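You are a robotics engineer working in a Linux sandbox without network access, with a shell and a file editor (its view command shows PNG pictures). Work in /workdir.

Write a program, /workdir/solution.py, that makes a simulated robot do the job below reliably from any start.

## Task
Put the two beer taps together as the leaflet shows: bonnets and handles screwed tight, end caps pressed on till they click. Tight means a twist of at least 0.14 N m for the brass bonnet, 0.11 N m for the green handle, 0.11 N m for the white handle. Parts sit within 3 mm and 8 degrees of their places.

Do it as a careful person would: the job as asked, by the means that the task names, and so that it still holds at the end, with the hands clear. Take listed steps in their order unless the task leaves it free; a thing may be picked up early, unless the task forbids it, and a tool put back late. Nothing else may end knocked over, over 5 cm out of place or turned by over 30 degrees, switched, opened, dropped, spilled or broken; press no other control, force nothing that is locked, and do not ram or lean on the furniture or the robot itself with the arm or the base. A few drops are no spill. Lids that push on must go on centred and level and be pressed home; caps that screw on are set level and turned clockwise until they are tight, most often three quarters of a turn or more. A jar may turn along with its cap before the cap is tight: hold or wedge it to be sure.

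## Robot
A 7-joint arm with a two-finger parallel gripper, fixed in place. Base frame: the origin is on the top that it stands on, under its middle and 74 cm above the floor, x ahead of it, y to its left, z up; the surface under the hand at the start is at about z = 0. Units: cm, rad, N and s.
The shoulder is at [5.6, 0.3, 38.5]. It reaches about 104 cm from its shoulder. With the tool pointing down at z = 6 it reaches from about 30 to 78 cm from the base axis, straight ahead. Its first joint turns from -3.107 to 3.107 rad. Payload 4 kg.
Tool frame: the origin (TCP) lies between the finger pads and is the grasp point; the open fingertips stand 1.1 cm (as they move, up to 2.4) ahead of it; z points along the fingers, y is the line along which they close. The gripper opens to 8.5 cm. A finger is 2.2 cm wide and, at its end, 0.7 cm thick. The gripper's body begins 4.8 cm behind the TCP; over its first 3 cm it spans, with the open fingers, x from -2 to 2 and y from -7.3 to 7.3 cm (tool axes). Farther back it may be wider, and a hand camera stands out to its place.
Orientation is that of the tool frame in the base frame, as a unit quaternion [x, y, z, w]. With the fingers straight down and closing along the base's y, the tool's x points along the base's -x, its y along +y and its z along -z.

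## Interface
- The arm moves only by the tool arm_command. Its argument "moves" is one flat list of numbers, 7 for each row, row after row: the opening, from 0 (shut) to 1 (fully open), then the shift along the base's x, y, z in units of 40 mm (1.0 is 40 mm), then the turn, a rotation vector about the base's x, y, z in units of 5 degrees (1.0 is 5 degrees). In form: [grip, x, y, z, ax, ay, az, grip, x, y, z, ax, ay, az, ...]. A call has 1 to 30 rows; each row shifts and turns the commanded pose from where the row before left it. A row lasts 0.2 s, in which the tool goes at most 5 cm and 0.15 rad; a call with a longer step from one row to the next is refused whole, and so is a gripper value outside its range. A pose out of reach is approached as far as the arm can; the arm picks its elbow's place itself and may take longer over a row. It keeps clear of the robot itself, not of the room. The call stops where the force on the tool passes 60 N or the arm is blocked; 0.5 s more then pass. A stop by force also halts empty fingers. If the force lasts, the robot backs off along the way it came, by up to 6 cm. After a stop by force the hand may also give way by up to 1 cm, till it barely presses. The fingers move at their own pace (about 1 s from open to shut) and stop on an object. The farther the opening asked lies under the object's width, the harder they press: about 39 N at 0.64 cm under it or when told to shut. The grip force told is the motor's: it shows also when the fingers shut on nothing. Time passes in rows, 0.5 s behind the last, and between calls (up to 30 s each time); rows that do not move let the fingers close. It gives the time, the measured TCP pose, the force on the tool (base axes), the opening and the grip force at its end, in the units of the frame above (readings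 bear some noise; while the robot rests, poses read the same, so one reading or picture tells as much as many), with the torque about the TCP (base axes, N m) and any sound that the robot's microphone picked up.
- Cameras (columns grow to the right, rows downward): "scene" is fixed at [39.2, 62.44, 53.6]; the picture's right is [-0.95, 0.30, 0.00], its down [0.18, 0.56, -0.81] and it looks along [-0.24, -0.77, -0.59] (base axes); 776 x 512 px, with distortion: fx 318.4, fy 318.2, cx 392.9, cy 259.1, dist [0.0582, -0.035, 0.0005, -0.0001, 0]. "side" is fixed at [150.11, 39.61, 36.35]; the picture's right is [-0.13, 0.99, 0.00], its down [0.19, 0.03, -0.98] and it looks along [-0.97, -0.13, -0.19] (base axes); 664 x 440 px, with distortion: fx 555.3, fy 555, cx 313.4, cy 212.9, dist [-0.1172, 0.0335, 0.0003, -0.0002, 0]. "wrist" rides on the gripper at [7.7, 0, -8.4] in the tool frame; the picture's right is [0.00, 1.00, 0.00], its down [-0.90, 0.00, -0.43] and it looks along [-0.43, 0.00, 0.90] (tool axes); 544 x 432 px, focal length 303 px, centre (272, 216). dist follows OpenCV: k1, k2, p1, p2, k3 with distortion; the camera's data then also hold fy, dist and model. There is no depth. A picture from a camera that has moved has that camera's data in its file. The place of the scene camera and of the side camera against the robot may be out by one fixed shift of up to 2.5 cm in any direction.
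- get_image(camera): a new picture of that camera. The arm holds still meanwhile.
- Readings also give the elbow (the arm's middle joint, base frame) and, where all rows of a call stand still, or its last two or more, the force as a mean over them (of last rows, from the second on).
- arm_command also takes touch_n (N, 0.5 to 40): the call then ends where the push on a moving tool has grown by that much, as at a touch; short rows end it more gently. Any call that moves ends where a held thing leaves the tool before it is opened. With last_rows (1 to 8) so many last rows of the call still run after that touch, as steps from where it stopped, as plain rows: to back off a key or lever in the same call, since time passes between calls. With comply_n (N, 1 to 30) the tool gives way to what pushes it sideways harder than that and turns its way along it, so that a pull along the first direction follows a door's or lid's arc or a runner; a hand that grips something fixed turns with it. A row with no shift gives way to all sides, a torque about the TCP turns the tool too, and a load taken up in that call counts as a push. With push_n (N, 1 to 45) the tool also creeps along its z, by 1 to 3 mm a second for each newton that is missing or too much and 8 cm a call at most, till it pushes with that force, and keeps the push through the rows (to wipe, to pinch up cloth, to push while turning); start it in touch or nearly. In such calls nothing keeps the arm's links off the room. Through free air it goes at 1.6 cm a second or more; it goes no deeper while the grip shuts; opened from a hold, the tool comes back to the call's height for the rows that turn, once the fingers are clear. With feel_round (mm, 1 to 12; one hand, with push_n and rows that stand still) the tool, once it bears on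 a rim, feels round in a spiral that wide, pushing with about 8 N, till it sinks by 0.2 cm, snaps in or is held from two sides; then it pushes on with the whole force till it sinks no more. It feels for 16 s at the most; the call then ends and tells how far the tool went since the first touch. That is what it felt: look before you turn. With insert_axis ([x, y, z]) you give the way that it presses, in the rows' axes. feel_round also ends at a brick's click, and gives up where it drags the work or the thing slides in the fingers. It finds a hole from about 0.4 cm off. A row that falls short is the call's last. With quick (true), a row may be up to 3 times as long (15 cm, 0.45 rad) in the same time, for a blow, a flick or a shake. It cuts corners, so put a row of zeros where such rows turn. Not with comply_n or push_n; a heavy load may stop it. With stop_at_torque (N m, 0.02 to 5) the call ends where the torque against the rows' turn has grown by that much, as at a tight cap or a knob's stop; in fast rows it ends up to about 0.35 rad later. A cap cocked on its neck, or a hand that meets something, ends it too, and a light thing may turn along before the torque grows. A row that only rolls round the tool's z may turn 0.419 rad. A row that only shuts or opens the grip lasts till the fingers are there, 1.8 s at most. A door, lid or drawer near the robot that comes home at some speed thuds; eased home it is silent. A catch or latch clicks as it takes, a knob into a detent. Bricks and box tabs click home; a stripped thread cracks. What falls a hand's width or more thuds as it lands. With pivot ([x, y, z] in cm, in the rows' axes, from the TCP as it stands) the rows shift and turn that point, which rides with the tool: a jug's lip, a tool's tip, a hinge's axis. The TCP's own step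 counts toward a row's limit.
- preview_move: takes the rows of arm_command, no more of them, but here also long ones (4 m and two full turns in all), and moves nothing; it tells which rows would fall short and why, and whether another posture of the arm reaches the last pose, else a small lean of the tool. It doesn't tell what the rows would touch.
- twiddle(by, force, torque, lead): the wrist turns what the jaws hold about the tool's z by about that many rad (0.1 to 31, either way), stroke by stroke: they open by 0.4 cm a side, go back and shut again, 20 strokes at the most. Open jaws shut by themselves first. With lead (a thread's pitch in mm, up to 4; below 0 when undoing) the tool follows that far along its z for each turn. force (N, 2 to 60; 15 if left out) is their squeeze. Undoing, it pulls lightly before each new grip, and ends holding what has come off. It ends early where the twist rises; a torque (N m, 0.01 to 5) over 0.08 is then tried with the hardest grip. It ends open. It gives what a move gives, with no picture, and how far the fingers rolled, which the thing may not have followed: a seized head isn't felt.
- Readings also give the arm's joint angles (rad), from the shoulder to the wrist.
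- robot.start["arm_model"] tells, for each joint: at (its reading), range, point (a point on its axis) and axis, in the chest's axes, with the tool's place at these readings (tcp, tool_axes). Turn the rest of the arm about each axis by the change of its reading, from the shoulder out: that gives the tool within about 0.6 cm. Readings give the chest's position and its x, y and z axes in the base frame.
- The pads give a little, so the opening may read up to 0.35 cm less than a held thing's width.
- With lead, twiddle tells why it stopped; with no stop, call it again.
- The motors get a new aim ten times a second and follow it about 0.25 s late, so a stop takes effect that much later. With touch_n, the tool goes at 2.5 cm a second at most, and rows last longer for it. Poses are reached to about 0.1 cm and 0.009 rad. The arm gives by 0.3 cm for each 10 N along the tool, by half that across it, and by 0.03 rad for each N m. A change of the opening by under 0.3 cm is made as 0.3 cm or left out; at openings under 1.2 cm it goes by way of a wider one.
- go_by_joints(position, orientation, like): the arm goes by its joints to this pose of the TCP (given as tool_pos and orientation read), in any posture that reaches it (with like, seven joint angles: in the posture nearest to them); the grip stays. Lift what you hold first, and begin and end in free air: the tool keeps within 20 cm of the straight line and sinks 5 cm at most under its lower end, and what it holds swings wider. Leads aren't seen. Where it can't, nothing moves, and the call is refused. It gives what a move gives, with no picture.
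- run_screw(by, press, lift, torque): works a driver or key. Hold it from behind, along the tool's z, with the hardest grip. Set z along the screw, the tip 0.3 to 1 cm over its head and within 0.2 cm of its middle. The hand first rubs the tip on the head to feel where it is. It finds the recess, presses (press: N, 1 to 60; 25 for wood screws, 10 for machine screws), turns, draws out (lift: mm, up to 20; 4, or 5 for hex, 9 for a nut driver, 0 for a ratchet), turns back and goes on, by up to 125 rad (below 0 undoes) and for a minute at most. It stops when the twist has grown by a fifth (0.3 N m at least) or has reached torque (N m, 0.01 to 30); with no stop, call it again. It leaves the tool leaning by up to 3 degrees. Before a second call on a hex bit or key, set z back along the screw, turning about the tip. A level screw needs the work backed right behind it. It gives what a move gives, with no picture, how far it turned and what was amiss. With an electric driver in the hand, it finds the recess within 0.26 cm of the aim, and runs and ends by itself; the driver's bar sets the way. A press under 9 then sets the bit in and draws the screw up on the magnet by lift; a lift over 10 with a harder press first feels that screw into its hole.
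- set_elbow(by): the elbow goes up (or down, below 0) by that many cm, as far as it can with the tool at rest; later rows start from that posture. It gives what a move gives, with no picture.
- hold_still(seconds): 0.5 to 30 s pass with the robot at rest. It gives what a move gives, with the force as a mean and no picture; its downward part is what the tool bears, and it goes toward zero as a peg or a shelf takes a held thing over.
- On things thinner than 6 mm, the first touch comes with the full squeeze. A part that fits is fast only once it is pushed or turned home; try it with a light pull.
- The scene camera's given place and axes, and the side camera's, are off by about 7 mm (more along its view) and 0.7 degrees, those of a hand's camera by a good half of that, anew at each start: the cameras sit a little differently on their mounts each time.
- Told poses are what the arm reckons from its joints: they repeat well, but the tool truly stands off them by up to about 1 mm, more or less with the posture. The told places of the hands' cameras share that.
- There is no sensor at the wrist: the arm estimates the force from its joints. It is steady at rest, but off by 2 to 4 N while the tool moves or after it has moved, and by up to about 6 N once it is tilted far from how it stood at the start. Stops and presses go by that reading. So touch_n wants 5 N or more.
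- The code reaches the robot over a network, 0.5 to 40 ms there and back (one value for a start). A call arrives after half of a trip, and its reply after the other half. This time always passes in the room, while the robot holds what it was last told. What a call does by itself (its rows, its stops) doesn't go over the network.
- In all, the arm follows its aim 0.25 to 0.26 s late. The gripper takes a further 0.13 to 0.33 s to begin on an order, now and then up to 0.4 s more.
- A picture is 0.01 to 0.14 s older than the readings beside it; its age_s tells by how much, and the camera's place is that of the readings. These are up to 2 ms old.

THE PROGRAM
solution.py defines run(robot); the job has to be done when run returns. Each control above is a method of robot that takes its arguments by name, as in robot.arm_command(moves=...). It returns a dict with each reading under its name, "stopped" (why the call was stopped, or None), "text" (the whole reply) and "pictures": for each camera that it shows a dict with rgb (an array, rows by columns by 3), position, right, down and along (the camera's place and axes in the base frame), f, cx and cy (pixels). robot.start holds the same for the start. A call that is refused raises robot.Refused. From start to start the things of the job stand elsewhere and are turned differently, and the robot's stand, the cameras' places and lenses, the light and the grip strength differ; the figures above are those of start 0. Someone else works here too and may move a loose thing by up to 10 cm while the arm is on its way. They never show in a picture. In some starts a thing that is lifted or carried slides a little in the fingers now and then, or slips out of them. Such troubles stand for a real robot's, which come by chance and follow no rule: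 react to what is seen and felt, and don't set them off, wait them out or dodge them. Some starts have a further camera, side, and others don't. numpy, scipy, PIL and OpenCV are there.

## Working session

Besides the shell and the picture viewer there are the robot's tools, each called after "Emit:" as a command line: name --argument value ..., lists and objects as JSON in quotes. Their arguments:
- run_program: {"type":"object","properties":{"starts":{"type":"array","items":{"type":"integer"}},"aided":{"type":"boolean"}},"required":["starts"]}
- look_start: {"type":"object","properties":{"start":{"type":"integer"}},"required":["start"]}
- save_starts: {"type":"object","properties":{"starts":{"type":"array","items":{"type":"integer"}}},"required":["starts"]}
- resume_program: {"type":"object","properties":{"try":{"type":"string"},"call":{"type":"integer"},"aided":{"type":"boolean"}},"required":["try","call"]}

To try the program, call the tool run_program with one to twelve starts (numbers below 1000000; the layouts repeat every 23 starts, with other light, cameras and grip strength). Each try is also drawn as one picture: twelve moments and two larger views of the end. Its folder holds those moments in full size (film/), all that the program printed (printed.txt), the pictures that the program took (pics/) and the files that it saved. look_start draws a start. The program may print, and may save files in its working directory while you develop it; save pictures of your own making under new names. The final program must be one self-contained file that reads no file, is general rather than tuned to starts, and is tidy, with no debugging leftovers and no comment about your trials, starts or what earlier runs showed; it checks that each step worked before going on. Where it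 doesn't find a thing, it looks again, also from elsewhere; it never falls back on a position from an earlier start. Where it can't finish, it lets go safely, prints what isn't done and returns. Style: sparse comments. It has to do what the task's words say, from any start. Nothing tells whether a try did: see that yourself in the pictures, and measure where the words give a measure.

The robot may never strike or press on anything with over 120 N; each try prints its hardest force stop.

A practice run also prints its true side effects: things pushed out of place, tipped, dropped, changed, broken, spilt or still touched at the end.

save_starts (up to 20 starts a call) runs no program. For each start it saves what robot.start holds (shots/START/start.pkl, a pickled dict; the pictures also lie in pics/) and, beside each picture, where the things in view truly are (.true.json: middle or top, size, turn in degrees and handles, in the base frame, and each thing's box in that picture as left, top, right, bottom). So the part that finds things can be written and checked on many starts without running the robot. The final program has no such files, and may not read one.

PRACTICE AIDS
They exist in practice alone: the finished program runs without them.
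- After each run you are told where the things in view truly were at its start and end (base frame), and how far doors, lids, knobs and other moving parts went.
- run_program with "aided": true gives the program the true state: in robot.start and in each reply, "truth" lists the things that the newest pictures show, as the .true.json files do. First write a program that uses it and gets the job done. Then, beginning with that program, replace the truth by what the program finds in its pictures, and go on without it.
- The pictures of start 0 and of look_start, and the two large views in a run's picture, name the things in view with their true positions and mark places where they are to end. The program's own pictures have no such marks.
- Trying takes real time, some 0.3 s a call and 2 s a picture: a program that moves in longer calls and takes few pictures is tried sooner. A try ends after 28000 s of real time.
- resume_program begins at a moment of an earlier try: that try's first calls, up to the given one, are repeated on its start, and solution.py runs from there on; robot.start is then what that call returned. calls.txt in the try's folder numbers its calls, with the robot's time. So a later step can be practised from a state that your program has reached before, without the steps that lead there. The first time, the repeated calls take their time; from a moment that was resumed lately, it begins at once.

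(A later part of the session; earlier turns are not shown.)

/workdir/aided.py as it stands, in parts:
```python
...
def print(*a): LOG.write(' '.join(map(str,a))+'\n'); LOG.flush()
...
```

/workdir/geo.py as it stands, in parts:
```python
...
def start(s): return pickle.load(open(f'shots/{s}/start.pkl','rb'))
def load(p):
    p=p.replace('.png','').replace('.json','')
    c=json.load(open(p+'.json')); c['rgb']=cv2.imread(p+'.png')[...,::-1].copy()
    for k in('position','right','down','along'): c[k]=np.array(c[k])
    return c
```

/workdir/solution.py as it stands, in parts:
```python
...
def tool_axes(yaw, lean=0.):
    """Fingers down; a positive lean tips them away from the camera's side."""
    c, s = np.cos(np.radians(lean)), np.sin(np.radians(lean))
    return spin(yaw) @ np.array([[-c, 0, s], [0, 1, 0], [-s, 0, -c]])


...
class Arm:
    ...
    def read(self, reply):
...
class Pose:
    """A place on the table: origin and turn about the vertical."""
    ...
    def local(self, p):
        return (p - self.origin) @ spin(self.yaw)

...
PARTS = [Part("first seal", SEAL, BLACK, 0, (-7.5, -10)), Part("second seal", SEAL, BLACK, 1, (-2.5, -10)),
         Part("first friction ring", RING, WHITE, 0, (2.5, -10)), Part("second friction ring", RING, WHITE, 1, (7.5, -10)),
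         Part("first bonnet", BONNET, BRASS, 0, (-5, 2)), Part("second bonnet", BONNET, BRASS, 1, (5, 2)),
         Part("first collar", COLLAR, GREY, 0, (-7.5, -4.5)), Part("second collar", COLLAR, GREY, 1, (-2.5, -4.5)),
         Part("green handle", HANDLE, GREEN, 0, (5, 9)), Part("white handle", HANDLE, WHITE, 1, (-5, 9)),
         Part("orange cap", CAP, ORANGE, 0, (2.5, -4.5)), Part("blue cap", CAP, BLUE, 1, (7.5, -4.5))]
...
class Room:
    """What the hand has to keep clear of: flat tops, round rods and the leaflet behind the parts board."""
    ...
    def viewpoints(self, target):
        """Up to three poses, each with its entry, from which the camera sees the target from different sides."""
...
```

```bash
cd /workdir; grep -n -B14 -A4 "forearm" runs/036_start22/log.txt | cut -c1-220 | tail -60; cat d_log.py
```

```text
468-      in_place -> True  TRUE [66.3, 26.1, 1.7] y42.0 t0 rel [-10.13  22.44  32.57] j[ 0.6 -0. ]
469-      new_things -> (([51.   20.26  1.2 ] 0.31) ([48.75 21.01  1.2 ] 0.09) ([48.5  12.01  1.2 ] 0.07) ([45.25 14.51  1.2 ] 0.06))  cpu 0.6
470:        #856 arm {} [44.05 27.52 28.26] F [1.2, 1.8, -0.9] gap 8.5   stopped in row 13: the arm was blocked (forearm on something outside); 
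471:      !! inspect Trouble the arm was stopped on its way (stopped in row 13: the arm was blocked (forearm on something outside); the commanded pose is now the measured one) TRUE [51.1, 19.7, 2.1] y118.0 t90 rel [-11.7
472:    !! search Trouble the arm was stopped on its way (stopped in row 13: the arm was blocked (forearm on something outside); the commanded pose is now the measured one) TRUE [51.1, 19.7, 2.1] y118.0 t90 rel [-11.76  
473-    WHERE ['[51.1 19.7  2.1] tower [7.82 5.09 2.1 ] board [-18.05   0.99   2.1 ] tilt 90 yaw 118.0']
474:  !! fetch Trouble the arm was stopped on its way (stopped in row 13: the arm was blocked (forearm on something outside); the commanded pose is now the measured one) TRUE [51.1, 19.7, 2.1] y118.0 t90 rel [-11.76   4.
475:!! assemble Trouble the arm was stopped on its way (stopped in row 13: the arm was blocked (forearm on something outside); the commanded pose is now the measured one) TRUE [51.1, 19.7, 2.1] y118.0 t90 rel [-11.76   4
476-  #858 arm {'touch_n': 15} [43.98 27.53 32.4 ] F [2.5, 0.1, 0.2] gap 8.5    
477-let_go -> None  TRUE [51.1, 19.7, 2.1] y118.0 t90 rel [-14.84   3.52  28.24] j[0.6 1. ]
478-    #861 elbow [-0.044, -0.112, 0.281, 2.004, 0.042, 1.038, -0.044]
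479-    find_plate -> (P(49.98 10.35 48.0) 0.67)  cpu 0.6
--
483-  fit_plates -> ({P(49.82 10.50 48.9) P(65.10 31.10 42.3) P(29.55 -5.04 44.3)} [ 0.05  0.08 -0.17  0.44  0.63 -0.38  0.01] {403 349 375})  cpu 0.2
484-survey -> None (P(49.82 10.50 48.9) P(65.10 31.10 42.3) P(29.55 -5.04 44.3) [ 0.05  0.08 -0.17  0.44  0.63 -0.38  0.01]) TRUE [51.1, 19.7, 2.1] y118.0 t90 rel [-9.23  5.41 30.26] j[0.5 0.5]
485-== first collar call 876 t 1595.7
486-      best_grasp -> ([62.58 22.72  8.37] (201.88 0))  TRUE [51.1, 19.7, 2.1] y118.0 t90 rel [-9.23  5.41 30.26] j[0.5 0.5]
487-      fit_shape -> ([62.65 23.27  1.  ] 0.38)  cpu 0.0
488-    pick -> False  TRUE [66.3, 26.1, 1.7] y42.0 t0 rel [ 4.71 -1.7   6.73] j[ 1.1 -0.1]
489-      find_shape -> ([62.11 22.4   2.04] [0.8  0.59 0.14] -0.26)  cpu 5.0
490-    inspect -> None  TRUE [66.3, 26.1, 1.7] y42.0 t0 rel [-3.61 -3.45 14.8 ] j[0.9 0.3]
491-      sweep -> (view view view view view view)  TRUE [66.3, 26.1, 1.7] y42.0 t0 rel [-10.5   22.66  32.48] j[ 0.6 -0. ]
492-        fit_plates -> ({P(49.87 10.46 49.0)} [ 0.05  0.08 -0.17  0.44  0.63 -0.38  0.01] {401})  cpu 0.1
493-      in_place -> True  TRUE [66.3, 26.1, 1.7] y42.0 t0 rel [-10.5   22.66  32.48] j[ 0.6 -0. ]
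494-        fit_plates -> ({P(65.10 31.11 42.2)} [ 0.05  0.08 -0.17  0.44  0.63 -0.38  0.01] {490})  cpu 0.1
495-      in_place -> True  TRUE [66.3, 26.1, 1.7] y42.0 t0 rel [-10.5   22.66  32.48] j[ 0.6 -0. ]
496-      new_things -> (([51.02 20.31  1.2 ] 0.31) ([48.77 21.06  1.2 ] 0.08) ([47.02 12.81  1.2 ] 0.08) ([45.27 14.56  1.2 ] 0.07))  cpu 0.6
497:        #920 arm {} [43.72 27.15 28.24] F [1.0, 0.3, -0.9] gap 8.46   stopped in row 13: the arm was blocked (forearm on something outside); 
498:      !! inspect Trouble the arm was stopped on its way (stopped in row 13: the arm was blocked (forearm on something outside); the commanded pose is now the measured one) TRUE [51.1, 19.7, 2.1] y118.0 t90 rel [-11.8
499:    !! search Trouble the arm was stopped on its way (stopped in row 13: the arm was blocked (forearm on something outside); the commanded pose is now the measured one) TRUE [51.1, 19.7, 2.1] y118.0 t90 rel [-11.87  
500-    WHERE ['[51.1 19.7  2.1] tower [7.77 5.08 2.1 ] board [-18.02   0.98   2.1 ] tilt 90 yaw 118.0']
501:  !! fetch Trouble the arm was stopped on its way (stopped in row 13: the arm was blocked (forearm on something outside); the commanded pose is now the measured one) TRUE [51.1, 19.7, 2.1] y118.0 t90 rel [-11.87   3.
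502:!! assemble Trouble the arm was stopped on its way (stopped in row 13: the arm was blocked (forearm on something outside); the commanded pose is now the measured one) TRUE [51.1, 19.7, 2.1] y118.0 t90 rel [-11.87   3
503-  #922 arm {'touch_n': 15} [43.76 27.11 32.41] F [0.2, 1.3, -0.1] gap 8.46    
504-let_go -> None  TRUE [51.1, 19.7, 2.1] y118.0 t90 rel [-15.     2.64  28.2 ] j[0.6 1. ]
505-    #925 elbow [0.798, -0.236, 0.946, 2.019, 0.26, 1.066, -0.3]
506-    find_plate -> (P(49.98 10.35 48.0) 0.67)  cpu 0.7
--
512-== first collar call 940 t 1694.4
513-      best_grasp -> ([62.56 22.79  8.37] (201.94 0))  TRUE [51.1, 19.7, 2.1] y118.0 t90 rel [-9.3   5.45 30.31] j[0.8 1.4]
514-      take_posture -> None  TRUE [51.1, 19.7, 2.1] y118.0 t90 rel [ -4.56 -33.95  37.24] j[ 0.2 -0.1]
515-      fit_shape -> ([62.67 23.28  1.  ] 0.36)  cpu 0.0
516-    pick -> False  TRUE [66.3, 26.1, 1.7] y42.0 t0 rel [ 4.79 -1.62  6.61] j[ 1.1 -0.2]
517-      #955 elbow [0.34, 0.768, -0.312, 1.215, 0.417, 1.155, 1.758]
518-      find_shape -> ([62.02 22.36  1.81] [0.85 0.45 0.27] -0.27)  cpu 5.1
519-    inspect -> None  TRUE [66.3, 26.1, 1.7] y42.0 t0 rel [-3.44 -3.22 14.92] j[0.9 0.4]
520-      sweep -> (view view view view view view)  TRUE [66.3, 26.1, 1.7] y42.0 t0 rel [-10.5   22.66  32.52] j[0.6 0.1]
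521-        fit_plates -> ({P(49.85 10.48 49.0)} [ 0.05  0.08 -0.17  0.44  0.63 -0.38  0.01] {403})  cpu 0.1
522-      in_place -> True  TRUE [66.3, 26.1, 1.7] y42.0 t0 rel [-10.5   22.66  32.52] j[0.6 0.1]
523-        fit_plates -> ({P(65.10 31.14 42.2)} [ 0.05  0.08 -0.17  0.44  0.63 -0.38  0.01] {488})  cpu 0.1
524-      in_place -> True  TRUE [66.3, 26.1, 1.7] y42.0 t0 rel [-10.5   22.66  32.52] j[0.6 0.1]
525-      new_things -> (([51.02 20.35  1.2 ] 0.32) ([48.77 21.1   1.2 ] 0.08) ([47.52 12.1   1.2 ] 0.07) ([46.77 14.35  1.2 ] 0.07))  cpu 0.6
526:        #987 arm {} [44.32 27.98 28.65] F [2.5, 1.8, 0.3] gap 8.46   stopped in row 13: the arm was blocked (forearm on something outside); 
527:      !! inspect Trouble the arm was stopped on its way (stopped in row 13: the arm was blocked (forearm on something outside); the commanded pose is now the measured one) TRUE [51.1, 19.7, 2.1] y118.0 t90 rel [-11.5
528:    !! search Trouble the arm was stopped on its way (stopped in row 13: the arm was blocked (forearm on something outside); the commanded pose is now the measured one) TRUE [51.1, 19.7, 2.1] y118.0 t90 rel [-11.55  
529-    WHERE ['[51.1 19.7  2.1] tower [7.75 5.06 2.1 ] board [-18.06   0.92   2.1 ] tilt 90 yaw 118.0']
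530:  !! fetch Trouble the arm was stopped on its way (stopped in row 13: the arm was blocked (forearm on something outside); the commanded pose is now the measured one) TRUE [51.1, 19.7, 2.1] y118.0 t90 rel [-11.55   5.
531:!! assemble Trouble the arm was stopped on its way (stopped in row 13: the arm was blocked (forearm on something outside); the commanded pose is now the measured one) TRUE [51.1, 19.7, 2.1] y118.0 t90 rel [-11.55   5
532-  #989 arm {'touch_n': 15} [44.35 28.03 32.43] F [2.9, 1.9, -1.3] gap 8.46    
533-let_go -> None  TRUE [51.1, 19.7, 2.1] y118.0 t90 rel [-14.39   4.24  28.46] j[0.7 1. ]


# ---- dev logging ----
import pickle, functools, time, traceback
np.set_printoptions(precision=2, suppress=True, linewidth=220)
LOG = open('log.txt', 'w'); META = []; STACK = []; J = [None]; TRUTH = {}
def log(*a): LOG.write('  ' * len(STACK) + ' '.join(map(str, a)) + '\n'); LOG.flush()
def short(x):
    if hasattr(x, 'name'): return x.name
    if isinstance(x, View): return 'view'
    if isinstance(x, Pose): return 'P(%.2f %.2f %.1f)' % (*x.origin[:2], x.yaw)
    if isinstance(x, Shape): return 'shape'
    if isinstance(x, (float, np.floating)): return '%.2f' % x
    if isinstance(x, np.ndarray) and x.shape == (3, 3): return 'rv' + str(Rotation.from_matrix(x).as_rotvec(degrees=True))
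    if isinstance(x, np.ndarray) and x.size > 12: return 'arr'
    if isinstance(x, dict): return '{' + ' '.join(short(v) for v in x.values()) + '}'
    if isinstance(x, (list, tuple)): return '(' + ' '.join(short(v) for v in x[:6]) + ')'
    return str(x)
TN = {'seal': 'rubber seal', 'friction ring': 'friction ring', 'bonnet': 'brass bonnet', 'collar': 'steel collar', 'orange cap': 'orange end cap', 'blue cap': 'blue end cap'}
CUR = [None]
def true_now():
    a = J[0].arm; n = CUR[0]
    if n is None: return ''
    n = next((v for k, v in TN.items() if k in n), n)
    c = [t for t in TRUTH.get('now', []) if t['name'] == n]
    if not c: return ''
    t = min(c, key=lambda t: norm(np.array(t['centre']) - a.pos))
    return 'TRUE %s y%s t%s rel %s j%s' % (t['centre'], t['yaw'], t['tilt'], (np.array(t['centre']) - a.pos) @ a.axes, np.round(a.reply['joint angles'][1:3], 1))
class Spy:
    def __init__(s, r): s.r = r; s.start = r.start; s.Refused = r.Refused; s.n = 0
    def __getattr__(s, name):
        f = getattr(s.r, name)
        def g(**k):
            o = f(**k); s.n += 1
            if 'truth' in o: TRUTH['now'] = o['truth']
            if name == 'get_image':
                a = J[0].arm
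                META.append(dict(tag='/'.join(STACK) + ' ' + str(CUR[0]), pos=a.pos, axes=a.axes, gap=a.gap, truth=o.get('truth'), mount=J[0].mount, call=s.n, done=list(J[0].done), skyline=J[0].skyline, poses={k: (*getattr(J[0], k).origin[:2], getattr(J[0], k).yaw) for k in ('tower', 'board', 'tray_board') if hasattr(J[0], k)}, cam={k: v for k, v in o['pictures']['wrist'].items() if k != 'rgb'}))
            elif name == 'set_elbow': log('#%d elbow' % s.n, o['joint angles'])
            elif o.get('stopped') or o.get('heard') or 'push_n' in k or 'touch_n' in k or name == 'twiddle' or 'out of reach' in o['text']:
                log('#%d' % s.n, name[:3], {x: y for x, y in k.items() if x in ('push_n', 'touch_n', 'feel_round')}, np.array(o['tool_pos']), 'F', o['contact_force'], 'gap', o['finger_gap'], o.get('fingers rolled', ''), 'HEARD %s' % o['heard'] if o.get('heard') else '', (o.get('stopped') or '')[:70], ('OUT OF REACH ' + o['text'].split('out of reach')[1].split('\n')[0][34:130] + str(o['joint angles'])) if 'out of reach' in o['text'] and name != 'set_elbow' else '')
            return o
        return g
def traced(owner, name, method=True):
    f = getattr(owner, name) if method else globals()[name]
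    @functools.wraps(f)
    def g(*a, **k):
        if method: J[0] = a[0]
        if STACK and STACK[-1] in ('find_wire', 'find_shape'): return f(*a, **k)
        if name in ('assemble', 'fit_tray'): CUR[0] = a[1].name; log('==', CUR[0], 'call', a[0].robot.n, 't', a[0].arm.reply['clock'])
        STACK.append(name); t0 = time.process_time()
        try: r = f(*a, **k)
        except Trouble as e:
            STACK.pop(); log('!!', name, type(e).__name__, e, true_now()); raise
        STACK.pop()
        extra = ''
        if name == 'survey': extra = short([J[0].tower, J[0].board, J[0].tray_board, J[0].mount])
        if name == 'feel_stems': extra = J[0].stem_places[:, :2].ravel()
        if name in ('look_at_held', 'feel_foot', 'thread', 'drive'): extra = 'hold %s foot %.2f' % (J[0].hold, J[0].foot()[2])
        log(name, '->', short(r), extra, true_now() if method else 'cpu %.1f' % (time.process_time() - t0))
        return r
    setattr(owner, name, g) if method else globals().__setitem__(name, g)
for n in vars(Job).copy():
    if n not in ('__init__', 'look', 'look_from', 'travel', 'check_grip', 'foot', 'stem', 'over_stem', 'run', 'room', 'view_tray', 'insist') + globals().get('QUIET', ()) and callable(getattr(Job, n)) and not n.startswith('__'): traced(Job, n)
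for n in ('find_plate', 'fit_plates', 'fit_wire', 'fit_shape', 'find_wire', 'find_shape', 'new_things', 'has_colour'): traced(None, n, False)
_run = run
def run(robot):
    try: _run(Spy(robot))
    except Exception: log(traceback.format_exc()); raise
    finally: pickle.dump(META, open('meta.pkl', 'wb'))
```

```bash
cd /workdir; sed -n '/^ *854/,/^ *857/p' runs/036_start22/calls.txt | cut -c1-400; sed -n '/^ *291/,/^ *294/p' runs/036_start20/calls.txt | cut -c1-400; ls runs/036_start22 runs/036_start22/film; cat s_see.py
```

```text
854 1556.2 s get_image
855 1558.4 s arm_command
856 1562.3 s arm_command
857 1563.0 s arm_command
291 439.3 s arm_command
292 442.7 s arm_command
293 445.2 s arm_command
294 446.0 s arm_command
runs/036_start22:
calls.txt
film
film.png
log.txt
meta.pkl
pics
poses.pkl
printed.txt
solution.py

runs/036_start22/film:
00_0s.png
01_58s.png
02_99s.png
03_160s.png
04_258s.png
05_370s.png
06_573s.png
07_748s.png
08_931s.png
09_1166s.png
10_1447s.png
11_1773s.png


class Pose:
    """A place on the table: origin and turn about the vertical."""

    def __init__(self, x, y, yaw):
        self.origin, self.yaw = np.array([x, y, 0.]), yaw

    def __call__(self, *local):
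        return self.origin + np.squeeze(np.array(local, float)) @ spin(self.yaw).T

    def local(self, p):
        return (p - self.origin) @ spin(self.yaw)

    def moved(self, x, y, yaw=0.):
        return Pose(*self(x, y, 0)[:2], self.yaw + yaw)


class View:
    """A hand-camera picture. `mount` is the camera's error: its shift, its turn about the fingertips, and zoom."""

    def __init__(self, picture, mount, tool, tool_axes, gap):
        self.rgb = cv2.GaussianBlur(picture["rgb"].astype(np.float32), (0, 0), 0.7)
        self.log = np.log(self.rgb + 12)
        self.told_focal, self.centre = picture["f"], np.array([picture["cx"], picture["cy"]]) - 0.5
        self.told_eye = np.array(picture["position"], float)
        u, _, vt = np.linalg.svd(np.stack([picture[k] for k in ("right", "down", "along")], 1))
        self.told_axes = u @ vt
        self.tool, self.tool_axes, self.gap = tool, tool_axes, gap
        self.set_mount(mount)
        self.mask_fingers()
        level = cv2.GaussianBlur(self.rgb, (0, 0), 6) + 12
        gx, gy = (cv2.Sobel(self.rgb, cv2.CV_32F, i, 1 - i, scale=1 / 8) / level for i in (1, 0))
        xx, yy, xy = (gx * gx).mean(-1), (gy * gy).mean(-1), (gx * gy).mean(-1)
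        strength = np.log1p(np.sqrt(xx + yy) / 0.03) / (xx + yy + 1e-4)
        self.edges = np.dstack([(xx - yy) * strength, 2 * xy * strength])

    def set_mount(self, mount):
        pivot = (self.tool - self.told_eye) @ self.told_axes
        self.axes = self.told_axes @ Rotation.from_rotvec(mount[3:6], degrees=True).as_matrix()
        self.focal = self.told_focal * (1 + mount[6])
        self.eye = self.tool + self.tool_axes @ mount[:3] - self.axes @ (pivot * [1, 1, 1 + mount[6]])

    def mask_fingers(self):
        mask = np.ones(self.rgb.shape[:2], np.float32)
        outline = np.array([[1.2, 0, 0], [1.2, 1, 0], [1.4, 2.2, -3.2], [1, 7.5, -5.6],
                            [-3, 7.5, -7], [-3, 0, -7], [-1.2, 0, 0]]) + [0, self.gap / 2, tip_lead(self.gap)]
        for side in (-1, 1):
            uv = self.project(self.tool + outline * [1, side, 1] @ self.tool_axes.T)
            cv2.fillPoly(mask, [uv.round().astype(np.int32)], 0)
        self.clear = cv2.erode(mask, np.ones((9, 9)), borderValue=0)

    def project(self, points):
        d = (points - self.eye) @ self.axes
        return d[..., :2] / np.maximum(d[..., 2:], 0.1) * self.focal + self.centre

    def on_plane(self, z):
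        """The point at this height that each pixel shows."""
        uv = np.dstack(np.indices(self.clear.shape)[::-1])
        rays = np.dstack([(uv - self.centre) / self.focal, np.ones(self.clear.shape)]) @ self.axes.T
        return self.eye + rays * (z - self.eye[2]) / rays[..., 2:]

    def edge_match(self, points, tangents):
        """How well the picture's edges follow these 3D curve points."""
        uv = self.project(points)
        du, dv = np.moveaxis(self.project(points + 0.05 * tangents) - uv, -1, 0)
        edges = self.sample(self.edges, uv)
        return (edges[..., 0] * (dv * dv - du * du) - edges[..., 1] * 2 * du * dv) / (du * du + dv * dv + 1e-9)

    @staticmethod
    def sample(image, uv):
        flat = uv.reshape(-1, 2).astype(np.float32)
        rows = np.resize(flat, (len(flat) // 1000 + 1, 1000, 2))
        values = cv2.remap(image, rows, None, cv2.INTER_LINEAR)
        return values.reshape(-1, *image.shape[2:])[:len(flat)].reshape(*uv.shape[:-1], *image.shape[2:])


def tint(log_rgb):
    """Brightness, warmth and greenness of log colours."""
    return log_rgb @ np.float32([[0.2, 1, -0.7], [0.2, 0, 1.4], [0.2, -1, -0.7]])


def paint(rgb):
    return tint(np.log(np.float32(rgb) + 12))


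WOOD, SLATE, GREY, WHITE = (190, 145, 90), (70, 68, 64), (135, 137, 135), (225, 225, 215)
BLACK, BRASS, GREEN, ORANGE, BLUE = (42, 42, 40), (170, 135, 40), (55, 130, 65), (235, 150, 75), (65, 105, 190)

# A flat base: size, height, colour, and the marks (x, y, z, width, depth, colour) that tell its turn.
Plate = namedtuple("Plate", "name size top colour marks")
TOWER = Plate("tap tower", (22., 22.), 1.2, SLATE,
              [(-5, 2.4, 1.2, 4.4, 1.8, GREEN), (5, 2.4, 1.2, 4.4, 1.8, WHITE), (0, 7.5, 16, 15, 3, GREY)])
PARTS_BOARD = Plate("parts board", (20., 25.), 1., GREY,
                    [(7.5, -4.5, 2, 2, 2, BLUE), (2.5, -4.5, 2, 2, 2, ORANGE), (-5, 2, 3, 2.4, 2.4, BRASS),
                     (5, 2, 3, 2.4, 2.4, BRASS), (5, 9, 7, 2, 2, GREEN)])
TRAY_BOARD = Plate("drip tray board", (21., 25.), 1., GREY, [(0, 5.95, 2.6, 16, 7, BLACK)])
PLATES = (TOWER, PARTS_BOARD, TRAY_BOARD)


def tints_at(views, points):
    """Each view's tint at the points, and a weight that favours the view from straight above."""
    tints, weights = [], []
    for view in views:
        uv = view.project(points)
        tints.append(tint(view.sample(view.log, uv)))
        weights.append(view.sample(view.clear, uv) * (view.eye[2] / norm(points - view.eye)) ** 12)
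    return np.array(tints), np.array(weights)


def blend(views, points):
    tints, weights = tints_at(views, points)
    return ((tints * weights[..., None]).sum(0) / (weights.sum(0)[..., None] + 1e-9)).astype(np.float32)


def find_plate(views, plate, cell=0.5):
    """Match a drawing of the plate against a top-down mosaic of the table; returns (pose, likeness)."""
    span = np.arange(-56, 56, cell)
    x, y = np.meshgrid(span, span)
    middle = np.array([50., 10., 0.])
    mosaic = blend(views, middle + np.stack([x, y, np.ones_like(x)], -1))
    mosaic[~mosaic.any(-1)] = paint(GREY)
    mosaic[..., 1] = np.minimum(mosaic[..., 1], np.median(mosaic[..., 1]) + 0.6)
    half = np.array(plate.size) / 2
    x, y = np.meshgrid(*(np.arange(-h - 1.5 + cell / 2, h + 1.5, cell) for h in half))
    drawing = np.tile(paint(WOOD), (*x.shape, 1))
    for cx, cy, z, width, depth, colour in [(0, 0, 0, *plate.size, plate.colour)] + plate.marks:
        if z < 10:
            drawing[(abs(x - cx) < width / 2) & (abs(y - cy) < depth / 2)] = paint(colour)
    best = (-1, None)
    for yaw in range(0, 360, 3):
        turn = cv2.getRotationMatrix2D((len(span) / 2,) * 2, yaw, 1)
        turned = cv2.warpAffine(mosaic, turn, (len(span),) * 2, borderMode=cv2.BORDER_REPLICATE)
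        _, likeness, _, corner = cv2.minMaxLoc(cv2.matchTemplate(turned, drawing, cv2.TM_CCOEFF_NORMED))
        if likeness > best[0]:
            offset = span[0] + (np.array(corner) + (np.array(x.shape[::-1]) - 1) / 2) * cell
            best = (likeness, Pose(*middle[:2], yaw).moved(*offset))

    def marks_agree(pose):
        total = 0
        ground = blend(views, pose(np.random.default_rng(0).uniform(-1, 1, (200, 3)) * [*half, 0] + UP))
        for cx, cy, z, width, depth, colour in plate.marks:
            patch = np.array([[cx + width * i, cy + depth * j, z] for i in (-.3, 0, .3) for j in (-.25, .25)])
            wanted = paint(colour) - paint(plate.colour)
            tints, weights = tints_at(views, pose(patch))
            seen = np.clip((tints - np.median(ground, 0)) @ wanted / (wanted @ wanted), 0, 1) * (weights > 0)
            total += seen.mean(1).max()
        return total

    turns = (0, 90, 180, 270) if half[0] == half[1] else (0, 180)
    return max((best[1].moved(0, 0, t) for t in turns), key=marks_agree), best[0]


def plate_outline(plate, pose, eye):
    """Points, tangents and outward normals of the plate's outline against the table, seen from eye."""
    normals = np.repeat([[1., 0, 0], [0, 1, 0], [-1, 0, 0], [0, -1, 0]], 24, 0)
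    along = np.cross(UP, normals)
    local = (normals / 2 + along * np.tile(np.linspace(-.46, .46, 24), 4)[:, None]) * [*plate.size, 0]
    local[:, 2] = np.where(((pose.local(eye) - local) * normals).sum(1) < 0, plate.top, 0)
    return local, along, normals


def find_rim(view, plate, pose, reach):
    """Where the outline really lies in the picture: local points, their pixels and outward pixel normals."""
    local, along, outward = plate_outline(plate, pose, view.eye)
    uv = view.project(pose(local))
    tangent = view.project(pose(local + 0.1 * along)) - uv
    tangent /= norm(tangent)[:, None] + 1e-9
    normal = tangent[:, ::-1] * [1, -1]
    normal *= np.sign(((view.project(pose(local + 0.1 * outward)) - uv) * normal).sum(1))[:, None]
    steps = np.arange(-reach - 4, reach + 4.1, 0.5)
    line = uv[:, None] + steps[:, None] * normal[:, None]
    rgb = sum(view.sample(view.rgb, line + k * tangent[:, None]) for k in (-2, 0, 2)) / 3
    red = rgb[..., 0] - rgb[..., 2]
    slope = red[:, 2:] - red[:, :-2]
    peak = slope[:, 7:-7].argmax(1) + 7
    row = np.arange(len(uv))
    a, b, c = (slope[row, peak + k] for k in (-1, 0, 1))
    offset = steps[peak + 1] + 0.25 * (a - c) / np.minimum(a - 2 * b + c, -1e-6)
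    warmth = np.log((rgb[..., 0] + 12) / (rgb[..., 2] + 12))
    good = (b >= a) & (b >= c) & (b > 4) & (warmth[row, peak + 8] - warmth[row, peak - 6] > 0.22)
    good &= (view.sample(view.clear, line).min(1) > 0.5) & (norm(pose(local) - view.eye) < 75)
    return local[good], (uv + normal * offset[:, None])[good], normal[good]


def fit_plates(views, poses, mount, free_mount, reaches=(10, 6, 3, 2)):
    """Fit the plates' poses (and the camera's turn and zoom) to their outlines; also counts the points that fit."""
    names = list(poses)
    plates = {plate.name: plate for plate in PLATES}
    x = np.array([0., *mount[3:], *(v for n in names for v in (*poses[n].origin[:2], poses[n].yaw))])
    start = x.copy()
    spread = np.array([1.] + ([1., 1, 1, 0.01] if free_mount else [1e-6] * 4) + [3., 3, 6] * len(names))

    def unpack(x):
        for view in views:
            view.set_mount(np.append(mount[:3], x[1:5]))
        return {name: Pose(*x[5 + 3 * i:8 + 3 * i]) for i, name in enumerate(names)}

    def misses(x):
        now = unpack(x)
        return [((uv - view.project(now[name](local).reshape(-1, 3))) * normal).sum(1) - x[0]
                for view, name, local, uv, normal in rims]

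    for reach in reaches:
        now = unpack(x)
        rims = [(view, name, *find_rim(view, plates[name], now[name], reach)) for view in views for name in names]
        x = least_squares(lambda x: np.concatenate([*misses(x), (x - start) / spread]), x, x_scale=spread,
                          loss="cauchy", f_scale=max(0.4, reach / 5)).x
    support = dict.fromkeys(names, 0)
    for rim, miss in zip(rims, misses(x)):
        support[rim[1]] += int((abs(miss) < 1).sum())
    return unpack(x), np.append(mount[:3], x[1:5]), support
```

```bash
cd /workdir; cat s_part.py; cat d_drop.py d_cfg.py d_nat.py
```

```text
# A turned part: (radius, height) profile and the radii of the holes in its lower and upper face.
Shape = namedtuple("Shape", "profile holes")
RING_SHAPE = Shape([(0.84, 0), (0.875, 0.1), (0.875, 0.7), (0.84, 0.8)], (0.46, 0.46))
COLLAR_SHAPE = Shape([(0.89, 0), (0.93, 0.16), (0.93, 1.24), (0.89, 1.4)], (0.45, 0.45))
BONNET_SHAPE = Shape([(1.42, 0), (1.49, 2), (1.31, 2.8)], (0.95, 0.46))
HANDLE_SHAPE = Shape([(0.97, 0), (1.1, 3), (1.36, 4.5), (1.44, 7.2), (1.37, 7.5), (0.25, 7.5), (0.25, 8.2)], (0.4, 0))
CAP_SHAPE = Shape([(1.49, 0), (1.49, 1.24), (1, 1.6), (0.05, 1.85)], (0.3, 0))


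def shape_outline(shape, foot, axis, eye, spacing=0.15):
    """Points and tangents of the edges that the part shows to the eye."""
    profile = np.array(shape.profile, float)
    height = (eye - foot) @ axis
    towards = eye - foot - height * axis + 1e-6
    distance = norm(towards)
    frame = np.array([towards / distance, np.cross(axis, towards / distance), axis])
    faces = np.diff(profile, axis=0)[:, ::-1] * [1, -1]
    faces = np.vstack([[0, -1], faces / norm(faces)[:, None], [0, 1]])
    points, tangents = [], []

    def circle(radius, z, keep):
        angle = np.linspace(0, 2 * np.pi, int(2 * np.pi * radius / spacing) + 1, endpoint=False)
        c, s = np.cos(angle), np.sin(angle)
        shown = keep(lambda n: n[0] * (distance * c - radius) + n[1] * (height - z) > 0)
        points.append(np.stack([radius * c, radius * s, z + 0 * c], 1)[shown])
        tangents.append(np.stack([-s, c, 0 * c], 1)[shown])

    for (radius, z), below, above in zip(profile, faces, faces[1:]):
        sharp = below @ above < 0.75
        circle(radius, z, lambda seen: (seen(below) | seen(above)) & (sharp | (seen(below) != seen(above))))
    for radius, z, face in zip(shape.holes, profile[[0, -1], 1], faces[[0, -1]]):
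        if radius:
            circle(radius, z, lambda seen: seen(face))
    for start, end, face in zip(profile, profile[1:], faces[1:]):
        c = (start[0] * face[0] - face[1] * (height - start[1])) / (distance * face[0] + 1e-9)
        for s in np.sqrt(max(0, 1 - c * c)) * np.array([-1, 1]) if abs(c) < 1 else ():
            a, b = (np.array([r * c, r * s, z]) for r, z in (start, end))
            n = int(norm(b - a) * abs(s) * distance / norm(eye - foot) / spacing) + 1
            points.append(a + (b - a) * (np.arange(n)[:, None] + 0.5) / n)
            tangents.append(np.tile((b - a) / norm(b - a), (n, 1)))
    points, tangents = np.vstack(points), np.vstack(tangents)
    sight = np.array([distance, 0, height]) - points
    probe = points[:, None] + (sight / norm(sight)[:, None])[:, None] * np.linspace(0.3, 7, 16)[:, None]
    inside = norm(probe[..., :2]) < np.interp(probe[..., 2], profile[:, 1], profile[:, 0], 0, 0) - 0.06
    shown = ~inside.any(1)
    return foot + points[shown] @ frame, tangents[shown] @ frame


def grid_search(score, spans, steps, halvings=4):
    """The offsets that score best: a grid over +-spans, then a climb; a span of zero stays put."""
    def best_of(centre, counts, steps):
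        axes = [np.arange(-n, n + 1) * step for n, step in zip(counts, steps)]
        trials = centre + np.stack(np.meshgrid(*axes), -1).reshape(-1, len(axes))
        scores = np.concatenate([score(trials[i:i + 1000]) for i in range(0, len(trials), 1000)])
        return trials[scores.argmax()], scores.max()

    spans, steps = np.array(spans, float), np.array(steps, float)
    best, top = best_of(0, (spans / steps + 0.01).astype(int), steps)
    for _ in range(halvings):
        steps /= 2
        for _ in range(4):
            last = top
            best, top = best_of(best, (spans > 0).astype(int), steps)
            if top < last + 1e-4:
                break
    return best, top


def fit_shape(views, shape, foot, axis, directions, spans, step=0.1, masked=True, doubt=0., rate=np.mean):
    """Slide the part's outline along the directions until it fits; returns its foot and the fit's strength."""
    outlines = [shape_outline(shape, foot, axis, view.eye) for view in views]

    def score(trials):
        total = 0
        for view, (points, tangents) in zip(views, outlines):
            moved = points + (trials @ directions)[:, None]
            match = view.edge_match(moved, tangents)
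            total += rate(match * view.sample(view.clear, view.project(moved)) if masked else match, 1)
        return total / len(views) - doubt * norm(trials)

    offsets, strength = grid_search(score, spans, [step] * len(spans))
    return foot + offsets @ directions, strength


def rest_height(shape, axis):
    """How high the part's foot lies over what the part rests on."""
    return max(radius * norm(axis[:2]) - z * axis[2] for radius, z in shape.profile)


def find_shape(views, shape, near):
    """Fit a part that lies any way up on or over the ground at near; returns its foot, its axis and the strength."""
    radius, height = np.max(shape.profile, 0)
    reach = 0.8 + 0.25 * height

    def explained(match, axis):
        return (np.tanh(1.5 * match) - 0.4).sum(axis) / (60 * radius + 6 * height)

    def fit(axis, middle, spans, step):
        foot, strength = fit_shape(views, shape, middle - axis * height / 2, axis, np.eye(3), spans, step, rate=explained)
        afloat = max(0, abs(foot[2] - rest_height(shape, axis) - near[2]) - 0.2)
        return foot, axis, strength * (1.15 if abs(axis[2]) > 0.9999 else 1) - 0.15 * afloat

    axes = [-tool_axes(yaw, tilt)[:, 2] for tilt, step in ((0, 360), (35, 45), (90, 15), (145, 45), (180, 360))
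            for yaw in range(0, 360, step)]
    fits = [fit(axis, near + UP * (rest_height(shape, axis) + axis[2] * height / 2), [reach, reach, 1.2], reach / 10 + 0.05)
            for axis in axes]
    results = []
    for best in sorted(fits, key=lambda fit: -fit[2])[:5]:
        for angle in (16, 8, 8, 4, 2):
            foot, axis, _ = best
            turns = Rotation.from_rotvec(angle * np.vstack([np.eye(3), -np.eye(3)]), degrees=True)
            best = max([best] + [fit(turned, foot + axis * height / 2, [0.2] * 3, 0.1) for turned in turns.apply(axis)],
                       key=lambda fit: fit[2])
        results.append(best)
    return max(results, key=lambda fit: fit[2])


def tint_of(views, shape, foot, axis):
    """The part's typical tint, taken a little inside its outline."""
    middle = foot + axis * shape.profile[-1][1] / 2
    inside = [view.project(0.8 * shape_outline(shape, foot, axis, view.eye)[0] + 0.2 * middle) for view in views]
    return np.median(np.vstack([tint(view.sample(view.log, uv)) for view, uv in zip(views, inside)]), 0)


def rectangle(x, y, z, width, depth, spacing, corner=0.):
    """Points and tangents along the sides of a level rectangle."""
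    rows = []
    for along, length, across in ((np.array([1., 0, 0]), width, depth), (np.array([0., 1, 0]), depth, width)):
        n = int(length / spacing) + 1
        for t in (np.arange(n) + 0.5) / n - 0.5:
            for side in (-0.5, 0.5):
                rows.append([*([x, y, z] + along * t * (length - 2 * corner) + np.cross(UP, along) * side * across),
                             *along])
    return rows


PAN_WIRE = np.array(rectangle(0, 0, 2.15, 17.8, 8.5, 0.4, 0.5) + rectangle(0, 0, 2.15, 17.25, 7.95, 0.4, 0.4)
                    + rectangle(-8.2, 0, 1.7, 0.8, 7.2, 0.4) + rectangle(8.2, 0, 1.7, 0.8, 7.2, 0.4))
GRID_DETAIL = np.array([row for i in range(-6, 7) for row in rectangle(1.2 * i, 0, 0.4, 0.4, 4.8, 1)]
                       + rectangle(0, -3.35, 1.8, 2.2, 0.7, 0.25) + rectangle(0, 3.35, 1.8, 2.2, 0.7, 0.25))
GRID_WIRE = np.vstack([rectangle(0, 0, 0.4, 16.9, 7.6, 0.25), GRID_DETAIL])


def fit_wire(views, wire, foot, axes, spans, steps):
    """Shift and turn the wire model (own axes: x, y, z, then turns about them) until it fits the pictures."""
    def placed(trials):
        return foot + trials[:, :3] @ axes.T, axes @ Rotation.from_rotvec(trials[:, 3:], degrees=True).as_matrix()

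    def score(trials):
        feet, turns = placed(trials)
        points = feet[:, None] + wire[:, :3] @ turns.transpose(0, 2, 1)
        tangents = wire[:, 3:] @ turns.transpose(0, 2, 1)
        total = count = 0
        for view in views:
            seen = view.sample(view.clear, view.project(points))
            total += (np.tanh(0.6 * view.edge_match(points, tangents)) * seen).sum(1)
            count += seen.sum(1)
        return total / np.maximum(count, 0.85 * len(wire) * len(views))

    best, strength = grid_search(score, spans, steps)
    feet, turns = placed(best[None])
    return feet[0], turns[0], strength


def find_wire(views, wire, foot, yaw, tiles):
    """Search squares of 8 cm round foot for the wire model, level at first and then tilted."""
    stages = (([4, 4, 1, 0, 0, 9 + 30 * (len(tiles) > 1)], [.4, .4, 1, 1, 1, 3]),
              ([0, 2, 1.5, 16, 0, 0], [1, .2, .25, 2, 1, 1]), ([1.5, 0, .5, 0, 10, 4], [.25, 1, .25, 1, 2, 2]),
              ([.1, .4, .4, 4, 1, 1], [.2, .2, .2, 2, 2, 2]))
    fits = []
    for x in tiles:
        for y in tiles:
            fit = foot + spin(yaw) @ [8 * x, 8 * y, 0], spin(yaw)
            for spans, steps in stages:
                fit = fit_wire(views, wire[::3], *fit[:2], spans, steps)
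            fits.append(fit)
    best = max(fits, key=lambda fit: fit[2] - max(0, -fit[0][2]))
    best = fit_wire(views, wire, *best[:2], [2.6, 1, 1.2, 1, 1, 1], [.2, .2, .2, 2, 2, 2])
    return fit_wire(views, wire, *best[:2], [.2, .4, .6, 4, 2, 1], [.2, .2, .2, 2, 2, 2])


def fit_fingers(views):
    """The camera's shift on its mount, from where the edges of the open fingers show."""
    edges = np.array([[[1.09, 4.38, 0.84], [1.09, 4.86, 0.84]], [[0.7, 4.28, 1.13], [-0.7, 4.28, 1.13]],
                      [[-1.09, 4.28, 0.7], [-1.09, 4.28, -1.5]], [[1.09, 4.44, 0.5], [1.09, 4.44, -2.3]],
                      [[1.09, 4.96, 0.6], [1.09, 4.96, -2.3]], [[1.09, 4.54, -2.6], [1.09, 4.86, -2.6]]])
    starts, ends = np.vstack([edges, edges * [1, -1, 1]]).transpose(1, 0, 2)
    points = np.linspace(starts, ends, 6).reshape(-1, 3)
    tangents = np.tile((ends - starts) / norm(ends - starts)[:, None], (6, 1))

    def score(shifts):
        return sum(view.edge_match(view.tool + (points - shifts[:, None]) @ view.tool_axes.T,
                                   tangents @ view.tool_axes.T).mean(1) for view in views)

    return grid_search(score, [1.4, 1, 1.8], [0.08, 0.08, 0.1])[0]


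# ---- dev: let parts fall on purpose, to practise the recovery ----
RNG = [None]
def fall(self, part):
    arm, yaw, rng = self.arm, self.tower.yaw + 180, RNG[0]
    arm.move((arm.aim + UP * 1.5,), (self.entry,), step=2)
    goal = self.over_stem(part, (PIN_TIP if part.kind is CAP else STEM_TIP) + 2.2, yaw)
    height = max(goal[2], self.skyline + 2 + self.hold[2])
    between = self.tower(np.clip(self.tower.local(arm.aim)[0], 18, 22), 0, height)
    if self.room(part.name).clearance_along([arm.aim, between], arm.yaw, arm.lean, arm.gap) < 0.5:
        between = at_height(arm.aim, height)
    f = rng.uniform(*FRANGE)
    arm.held_width = None
    if f < 1:
        arm.move((arm.aim + (between - arm.aim) * f,))
    else:
        arm.move((between,), (between + (at_height(goal, height) - between) * (f - 1), arm.yaw + (yaw - arm.yaw) * (f - 1)))
    log('DROP at', self.tower.local(arm.pos), 'f %.2f' % f)
    arm.opening = part.kind.width + 1.0
    arm.move(*[(arm.aim + UP * 0.3 * i + rng.normal(0, .5, 3) * [1, 1, 0],) for i in range(5)])
    self.robot.hold_still(seconds=2)
def where(self, part):
    n = next((v for k, v in TN.items() if k in part.name), part.name)
    out = []
    for t in TRUTH.get('now', []):
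        c = np.array(t['centre'])
        if t['name'] == n and not any(norm((c - self.board(*o.slot, 0))[:2]) < 0.6 for o in PARTS if o is not part and o.name not in self.done) and norm(c[:2] - DUMP[:2]) > 14:
            out.append('%s tower %s board %s tilt %s yaw %s' % (c, self.tower.local(c), self.board.local(c), t['tilt'], t['yaw']))
    return out
DUMP = np.array([12., -42, 0])
def drop_run(self):
    self.take_posture(); self.survey()
    RNG[0] = np.random.default_rng(int(abs(self.tower.origin[0] * 1000)) + SEED)
    for tray in (PAN, GRID):
        if TRAYS: self.fit_tray(tray)
        self.done.append(tray.name)
    self.remember_table()
    for i, part in enumerate(PARTS):
        CUR[0] = part.name; log('==', part.name, 'call', self.robot.n)
        if part.kind is CAP: self.skyline = PIN_TIP
        if i not in WHICH: continue
        self.last_seen = self.board(*part.slot, 1)
        try:
            self.fetch(part, False)
            fall(self, part)
            self.look(); log('WHERE', where(self, part))
            for k in range(4):
                try:
                    self.fetch(part, True); break
                except Slipped as e:
                    log('slipped again'); self.arm.grip(part.kind.width + 1.4)
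                    if self.arm.pos[2] < self.entry[2]: self.arm.move((self.arm.aim + UP * .5,), (self.entry,))
            else: raise Trouble('4 slips')
            log('RESULT ok', part.name, true_now())
            arm = self.arm; arm.held_width = None
            arm.move((arm.aim + UP * 1.5,), (self.entry,), step=2)
            p = DUMP + [(i % 4 - 1.5) * 5, (i // 4 - 1) * 5, 0]
            self.travel(p + UP * 12, 110, 0, hang=10); arm.go((p + UP * 2.5,), touch_n=6, step=.4); arm.grip(5); arm.shift(UP * 10)
            self.done.append(part.name)
        except (Trouble, self.robot.Refused) as e:
            log('RESULT FAIL', part.name, e, where(self, part)); self.done.append(part.name)
            self.let_go(); self.survey(); self.remember_table()
_search = Job.search
def search(self, part):
    try: return _search(self, part)
    finally: log('WHERE', where(self, part))
Job.search = search
_sweep = Job.sweep
def sweep(self):
    v = _sweep(self); pickle.dump(dict(tower=(*self.tower.origin[:2], self.tower.yaw), board=(*self.board.origin[:2], self.board.yaw), tray=(*self.tray_board.origin[:2], self.tray_board.yaw)), open('poses.pkl', 'wb')); return v
Job.sweep = sweep
REAL_RUN, Job.run = Job.run, drop_run
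SEED, TRAYS, WHICH, FRANGE = 2, True, (0,1,2,4,6,7,10,11), (0.6, 1.35)


# ---- dev: natural flow with one deliberate drop per chosen part ----
_carry, GONE = Job.carry, set()
def carry(self, part, z):
    if RNG[0] is None: RNG[0] = np.random.default_rng(int(abs(self.tower.origin[0] * 1000)) + SEED)
    if PARTS.index(part) in WHICH and part.name not in GONE:
        GONE.add(part.name); fall(self, part); self.look(); log('WHERE', where(self, part))
        raise Slipped('let fall')
    return _carry(self, part, z)
Job.carry, Job.run = carry, REAL_RUN
```

```bash
cd /workdir; cat build.sh; ./build.sh; cat > t17.py <<'E'
exec(open('solution.py').read())
np.set_printoptions(precision=1,suppress=True)
for tower,board,tray,target,sky,stop in [(Pose(49.87,10.46,49),Pose(65.1,31.1,42.2),Pose(29.55,-5.04,44.3),[51.02,20.31,2.2],22.4,[44.05,27.52,28.26]),(Pose(47.9,8.84,52.2),Pose(65.65,30.48,45.2),Pose(27.15,-10.09,39.3),[38.45,11.44,2.2],22.4,[30.88,18.06,13.08])]:
    room=Room(tower,board,tray,sky,PARTS[6:])
    for entry,p,yaw,lean in room.viewpoints(np.array(target)):
        ax=tool_axes(yaw,lean)
        print(entry,p,yaw,lean,'wrist',entry-31*ax[:,2],p-31*ax[:,2],'tower',tower.local(p-31*ax[:,2]), 'atstop',np.array(stop)-31*ax[:,2])
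E
python3 t17.py; python3 - <<'E'
import pickle,glob,json
f=glob.glob('/workdir/shots/*/start.pkl')[0]
d=pickle.load(open(f,'rb')); print(d['arm_model'])
E
```

```text
#!/bin/bash
# build.sh [extra files...]
cd /workdir; cat s_arm.py s_see.py s_part.py $(ls s_room.py 2>/dev/null) s_job.py "$@" > solution.py; python3 -m py_compile solution.py; wc -l solution.py
1262 solution.py
[42.9 26.1 11.5] [45.4 24.3  8. ] 144.2816986205413 -50 wrist [23.7 40.  31.4] [26.1 38.2 27.9] tower [ 5.4 36.1 27.9] atstop [24.8 41.4 48.2]
[55.1 22.2 28.7] [54.5 21.9 23.9] 204.2816986205413 10 wrist [60.  24.4 59.2] [59.4 24.1 54.4] tower [16.5  1.7 54.4] atstop [49.  29.7 58.8]
[30.9 17.9 11.5] [33.2 15.9  8. ] 139.4197135736592 -50 wrist [12.9 33.4 31.4] [15.2 31.4 27.9] tower [-2.3 39.7 27.9] atstop [12.8 33.5 33. ]
[35.8 -2.9 15.3] [36.3  0.1 11.8] 259.41971357365924 -50 wrist [ 31.4 -26.2  35.2] [ 32.  -23.2  31.8] tower [-35.1  -7.1  31.8] atstop [26.5 -5.3 33. ]
{'at': [0.44436, 0.44838, 0.94771, 1.51599, -0.36826, 1.36659, -2.60927], 'range': [[-3.05433, 3.05433], [-2.19911, 2.19911], [-3.05433, 3.05433], [0.03491, 2.53073], [-3.05433, 3.05433], [-2.04204, 2.04204], [-3.05433, 3.05433]], 'point': [[6.0, 0.0, -12.83], [6.23, -0.49, 0.0], [14.74, 2.86, 18.96], [23.23, 7.32, 37.7], [41.09, -2.49, 33.23], [50.04, -7.73, 31.08], [50.05, -7.7, 14.33]], 'axis': [[0.0, 0.0, 1.0], [-0.4299, 0.9029, 0.0], [-0.3914, -0.1864, -0.9012], [0.4098, 0.8415, -0.352], [-0.8441, 0.4962, 0.2033], [0.5068, 0.862, 0.0004], [0.0002, -0.0006, 1.0]], 'slides': [False, False, False, False, False, False, False], 'tcp': [50.04, -7.7, 0.13], 'tool_axes': [[-1.0, -0.0009, 0.0002], [-0.0009, 1.0, 0.0006], [-0.0002, 0.0006, -1.0]]}
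```

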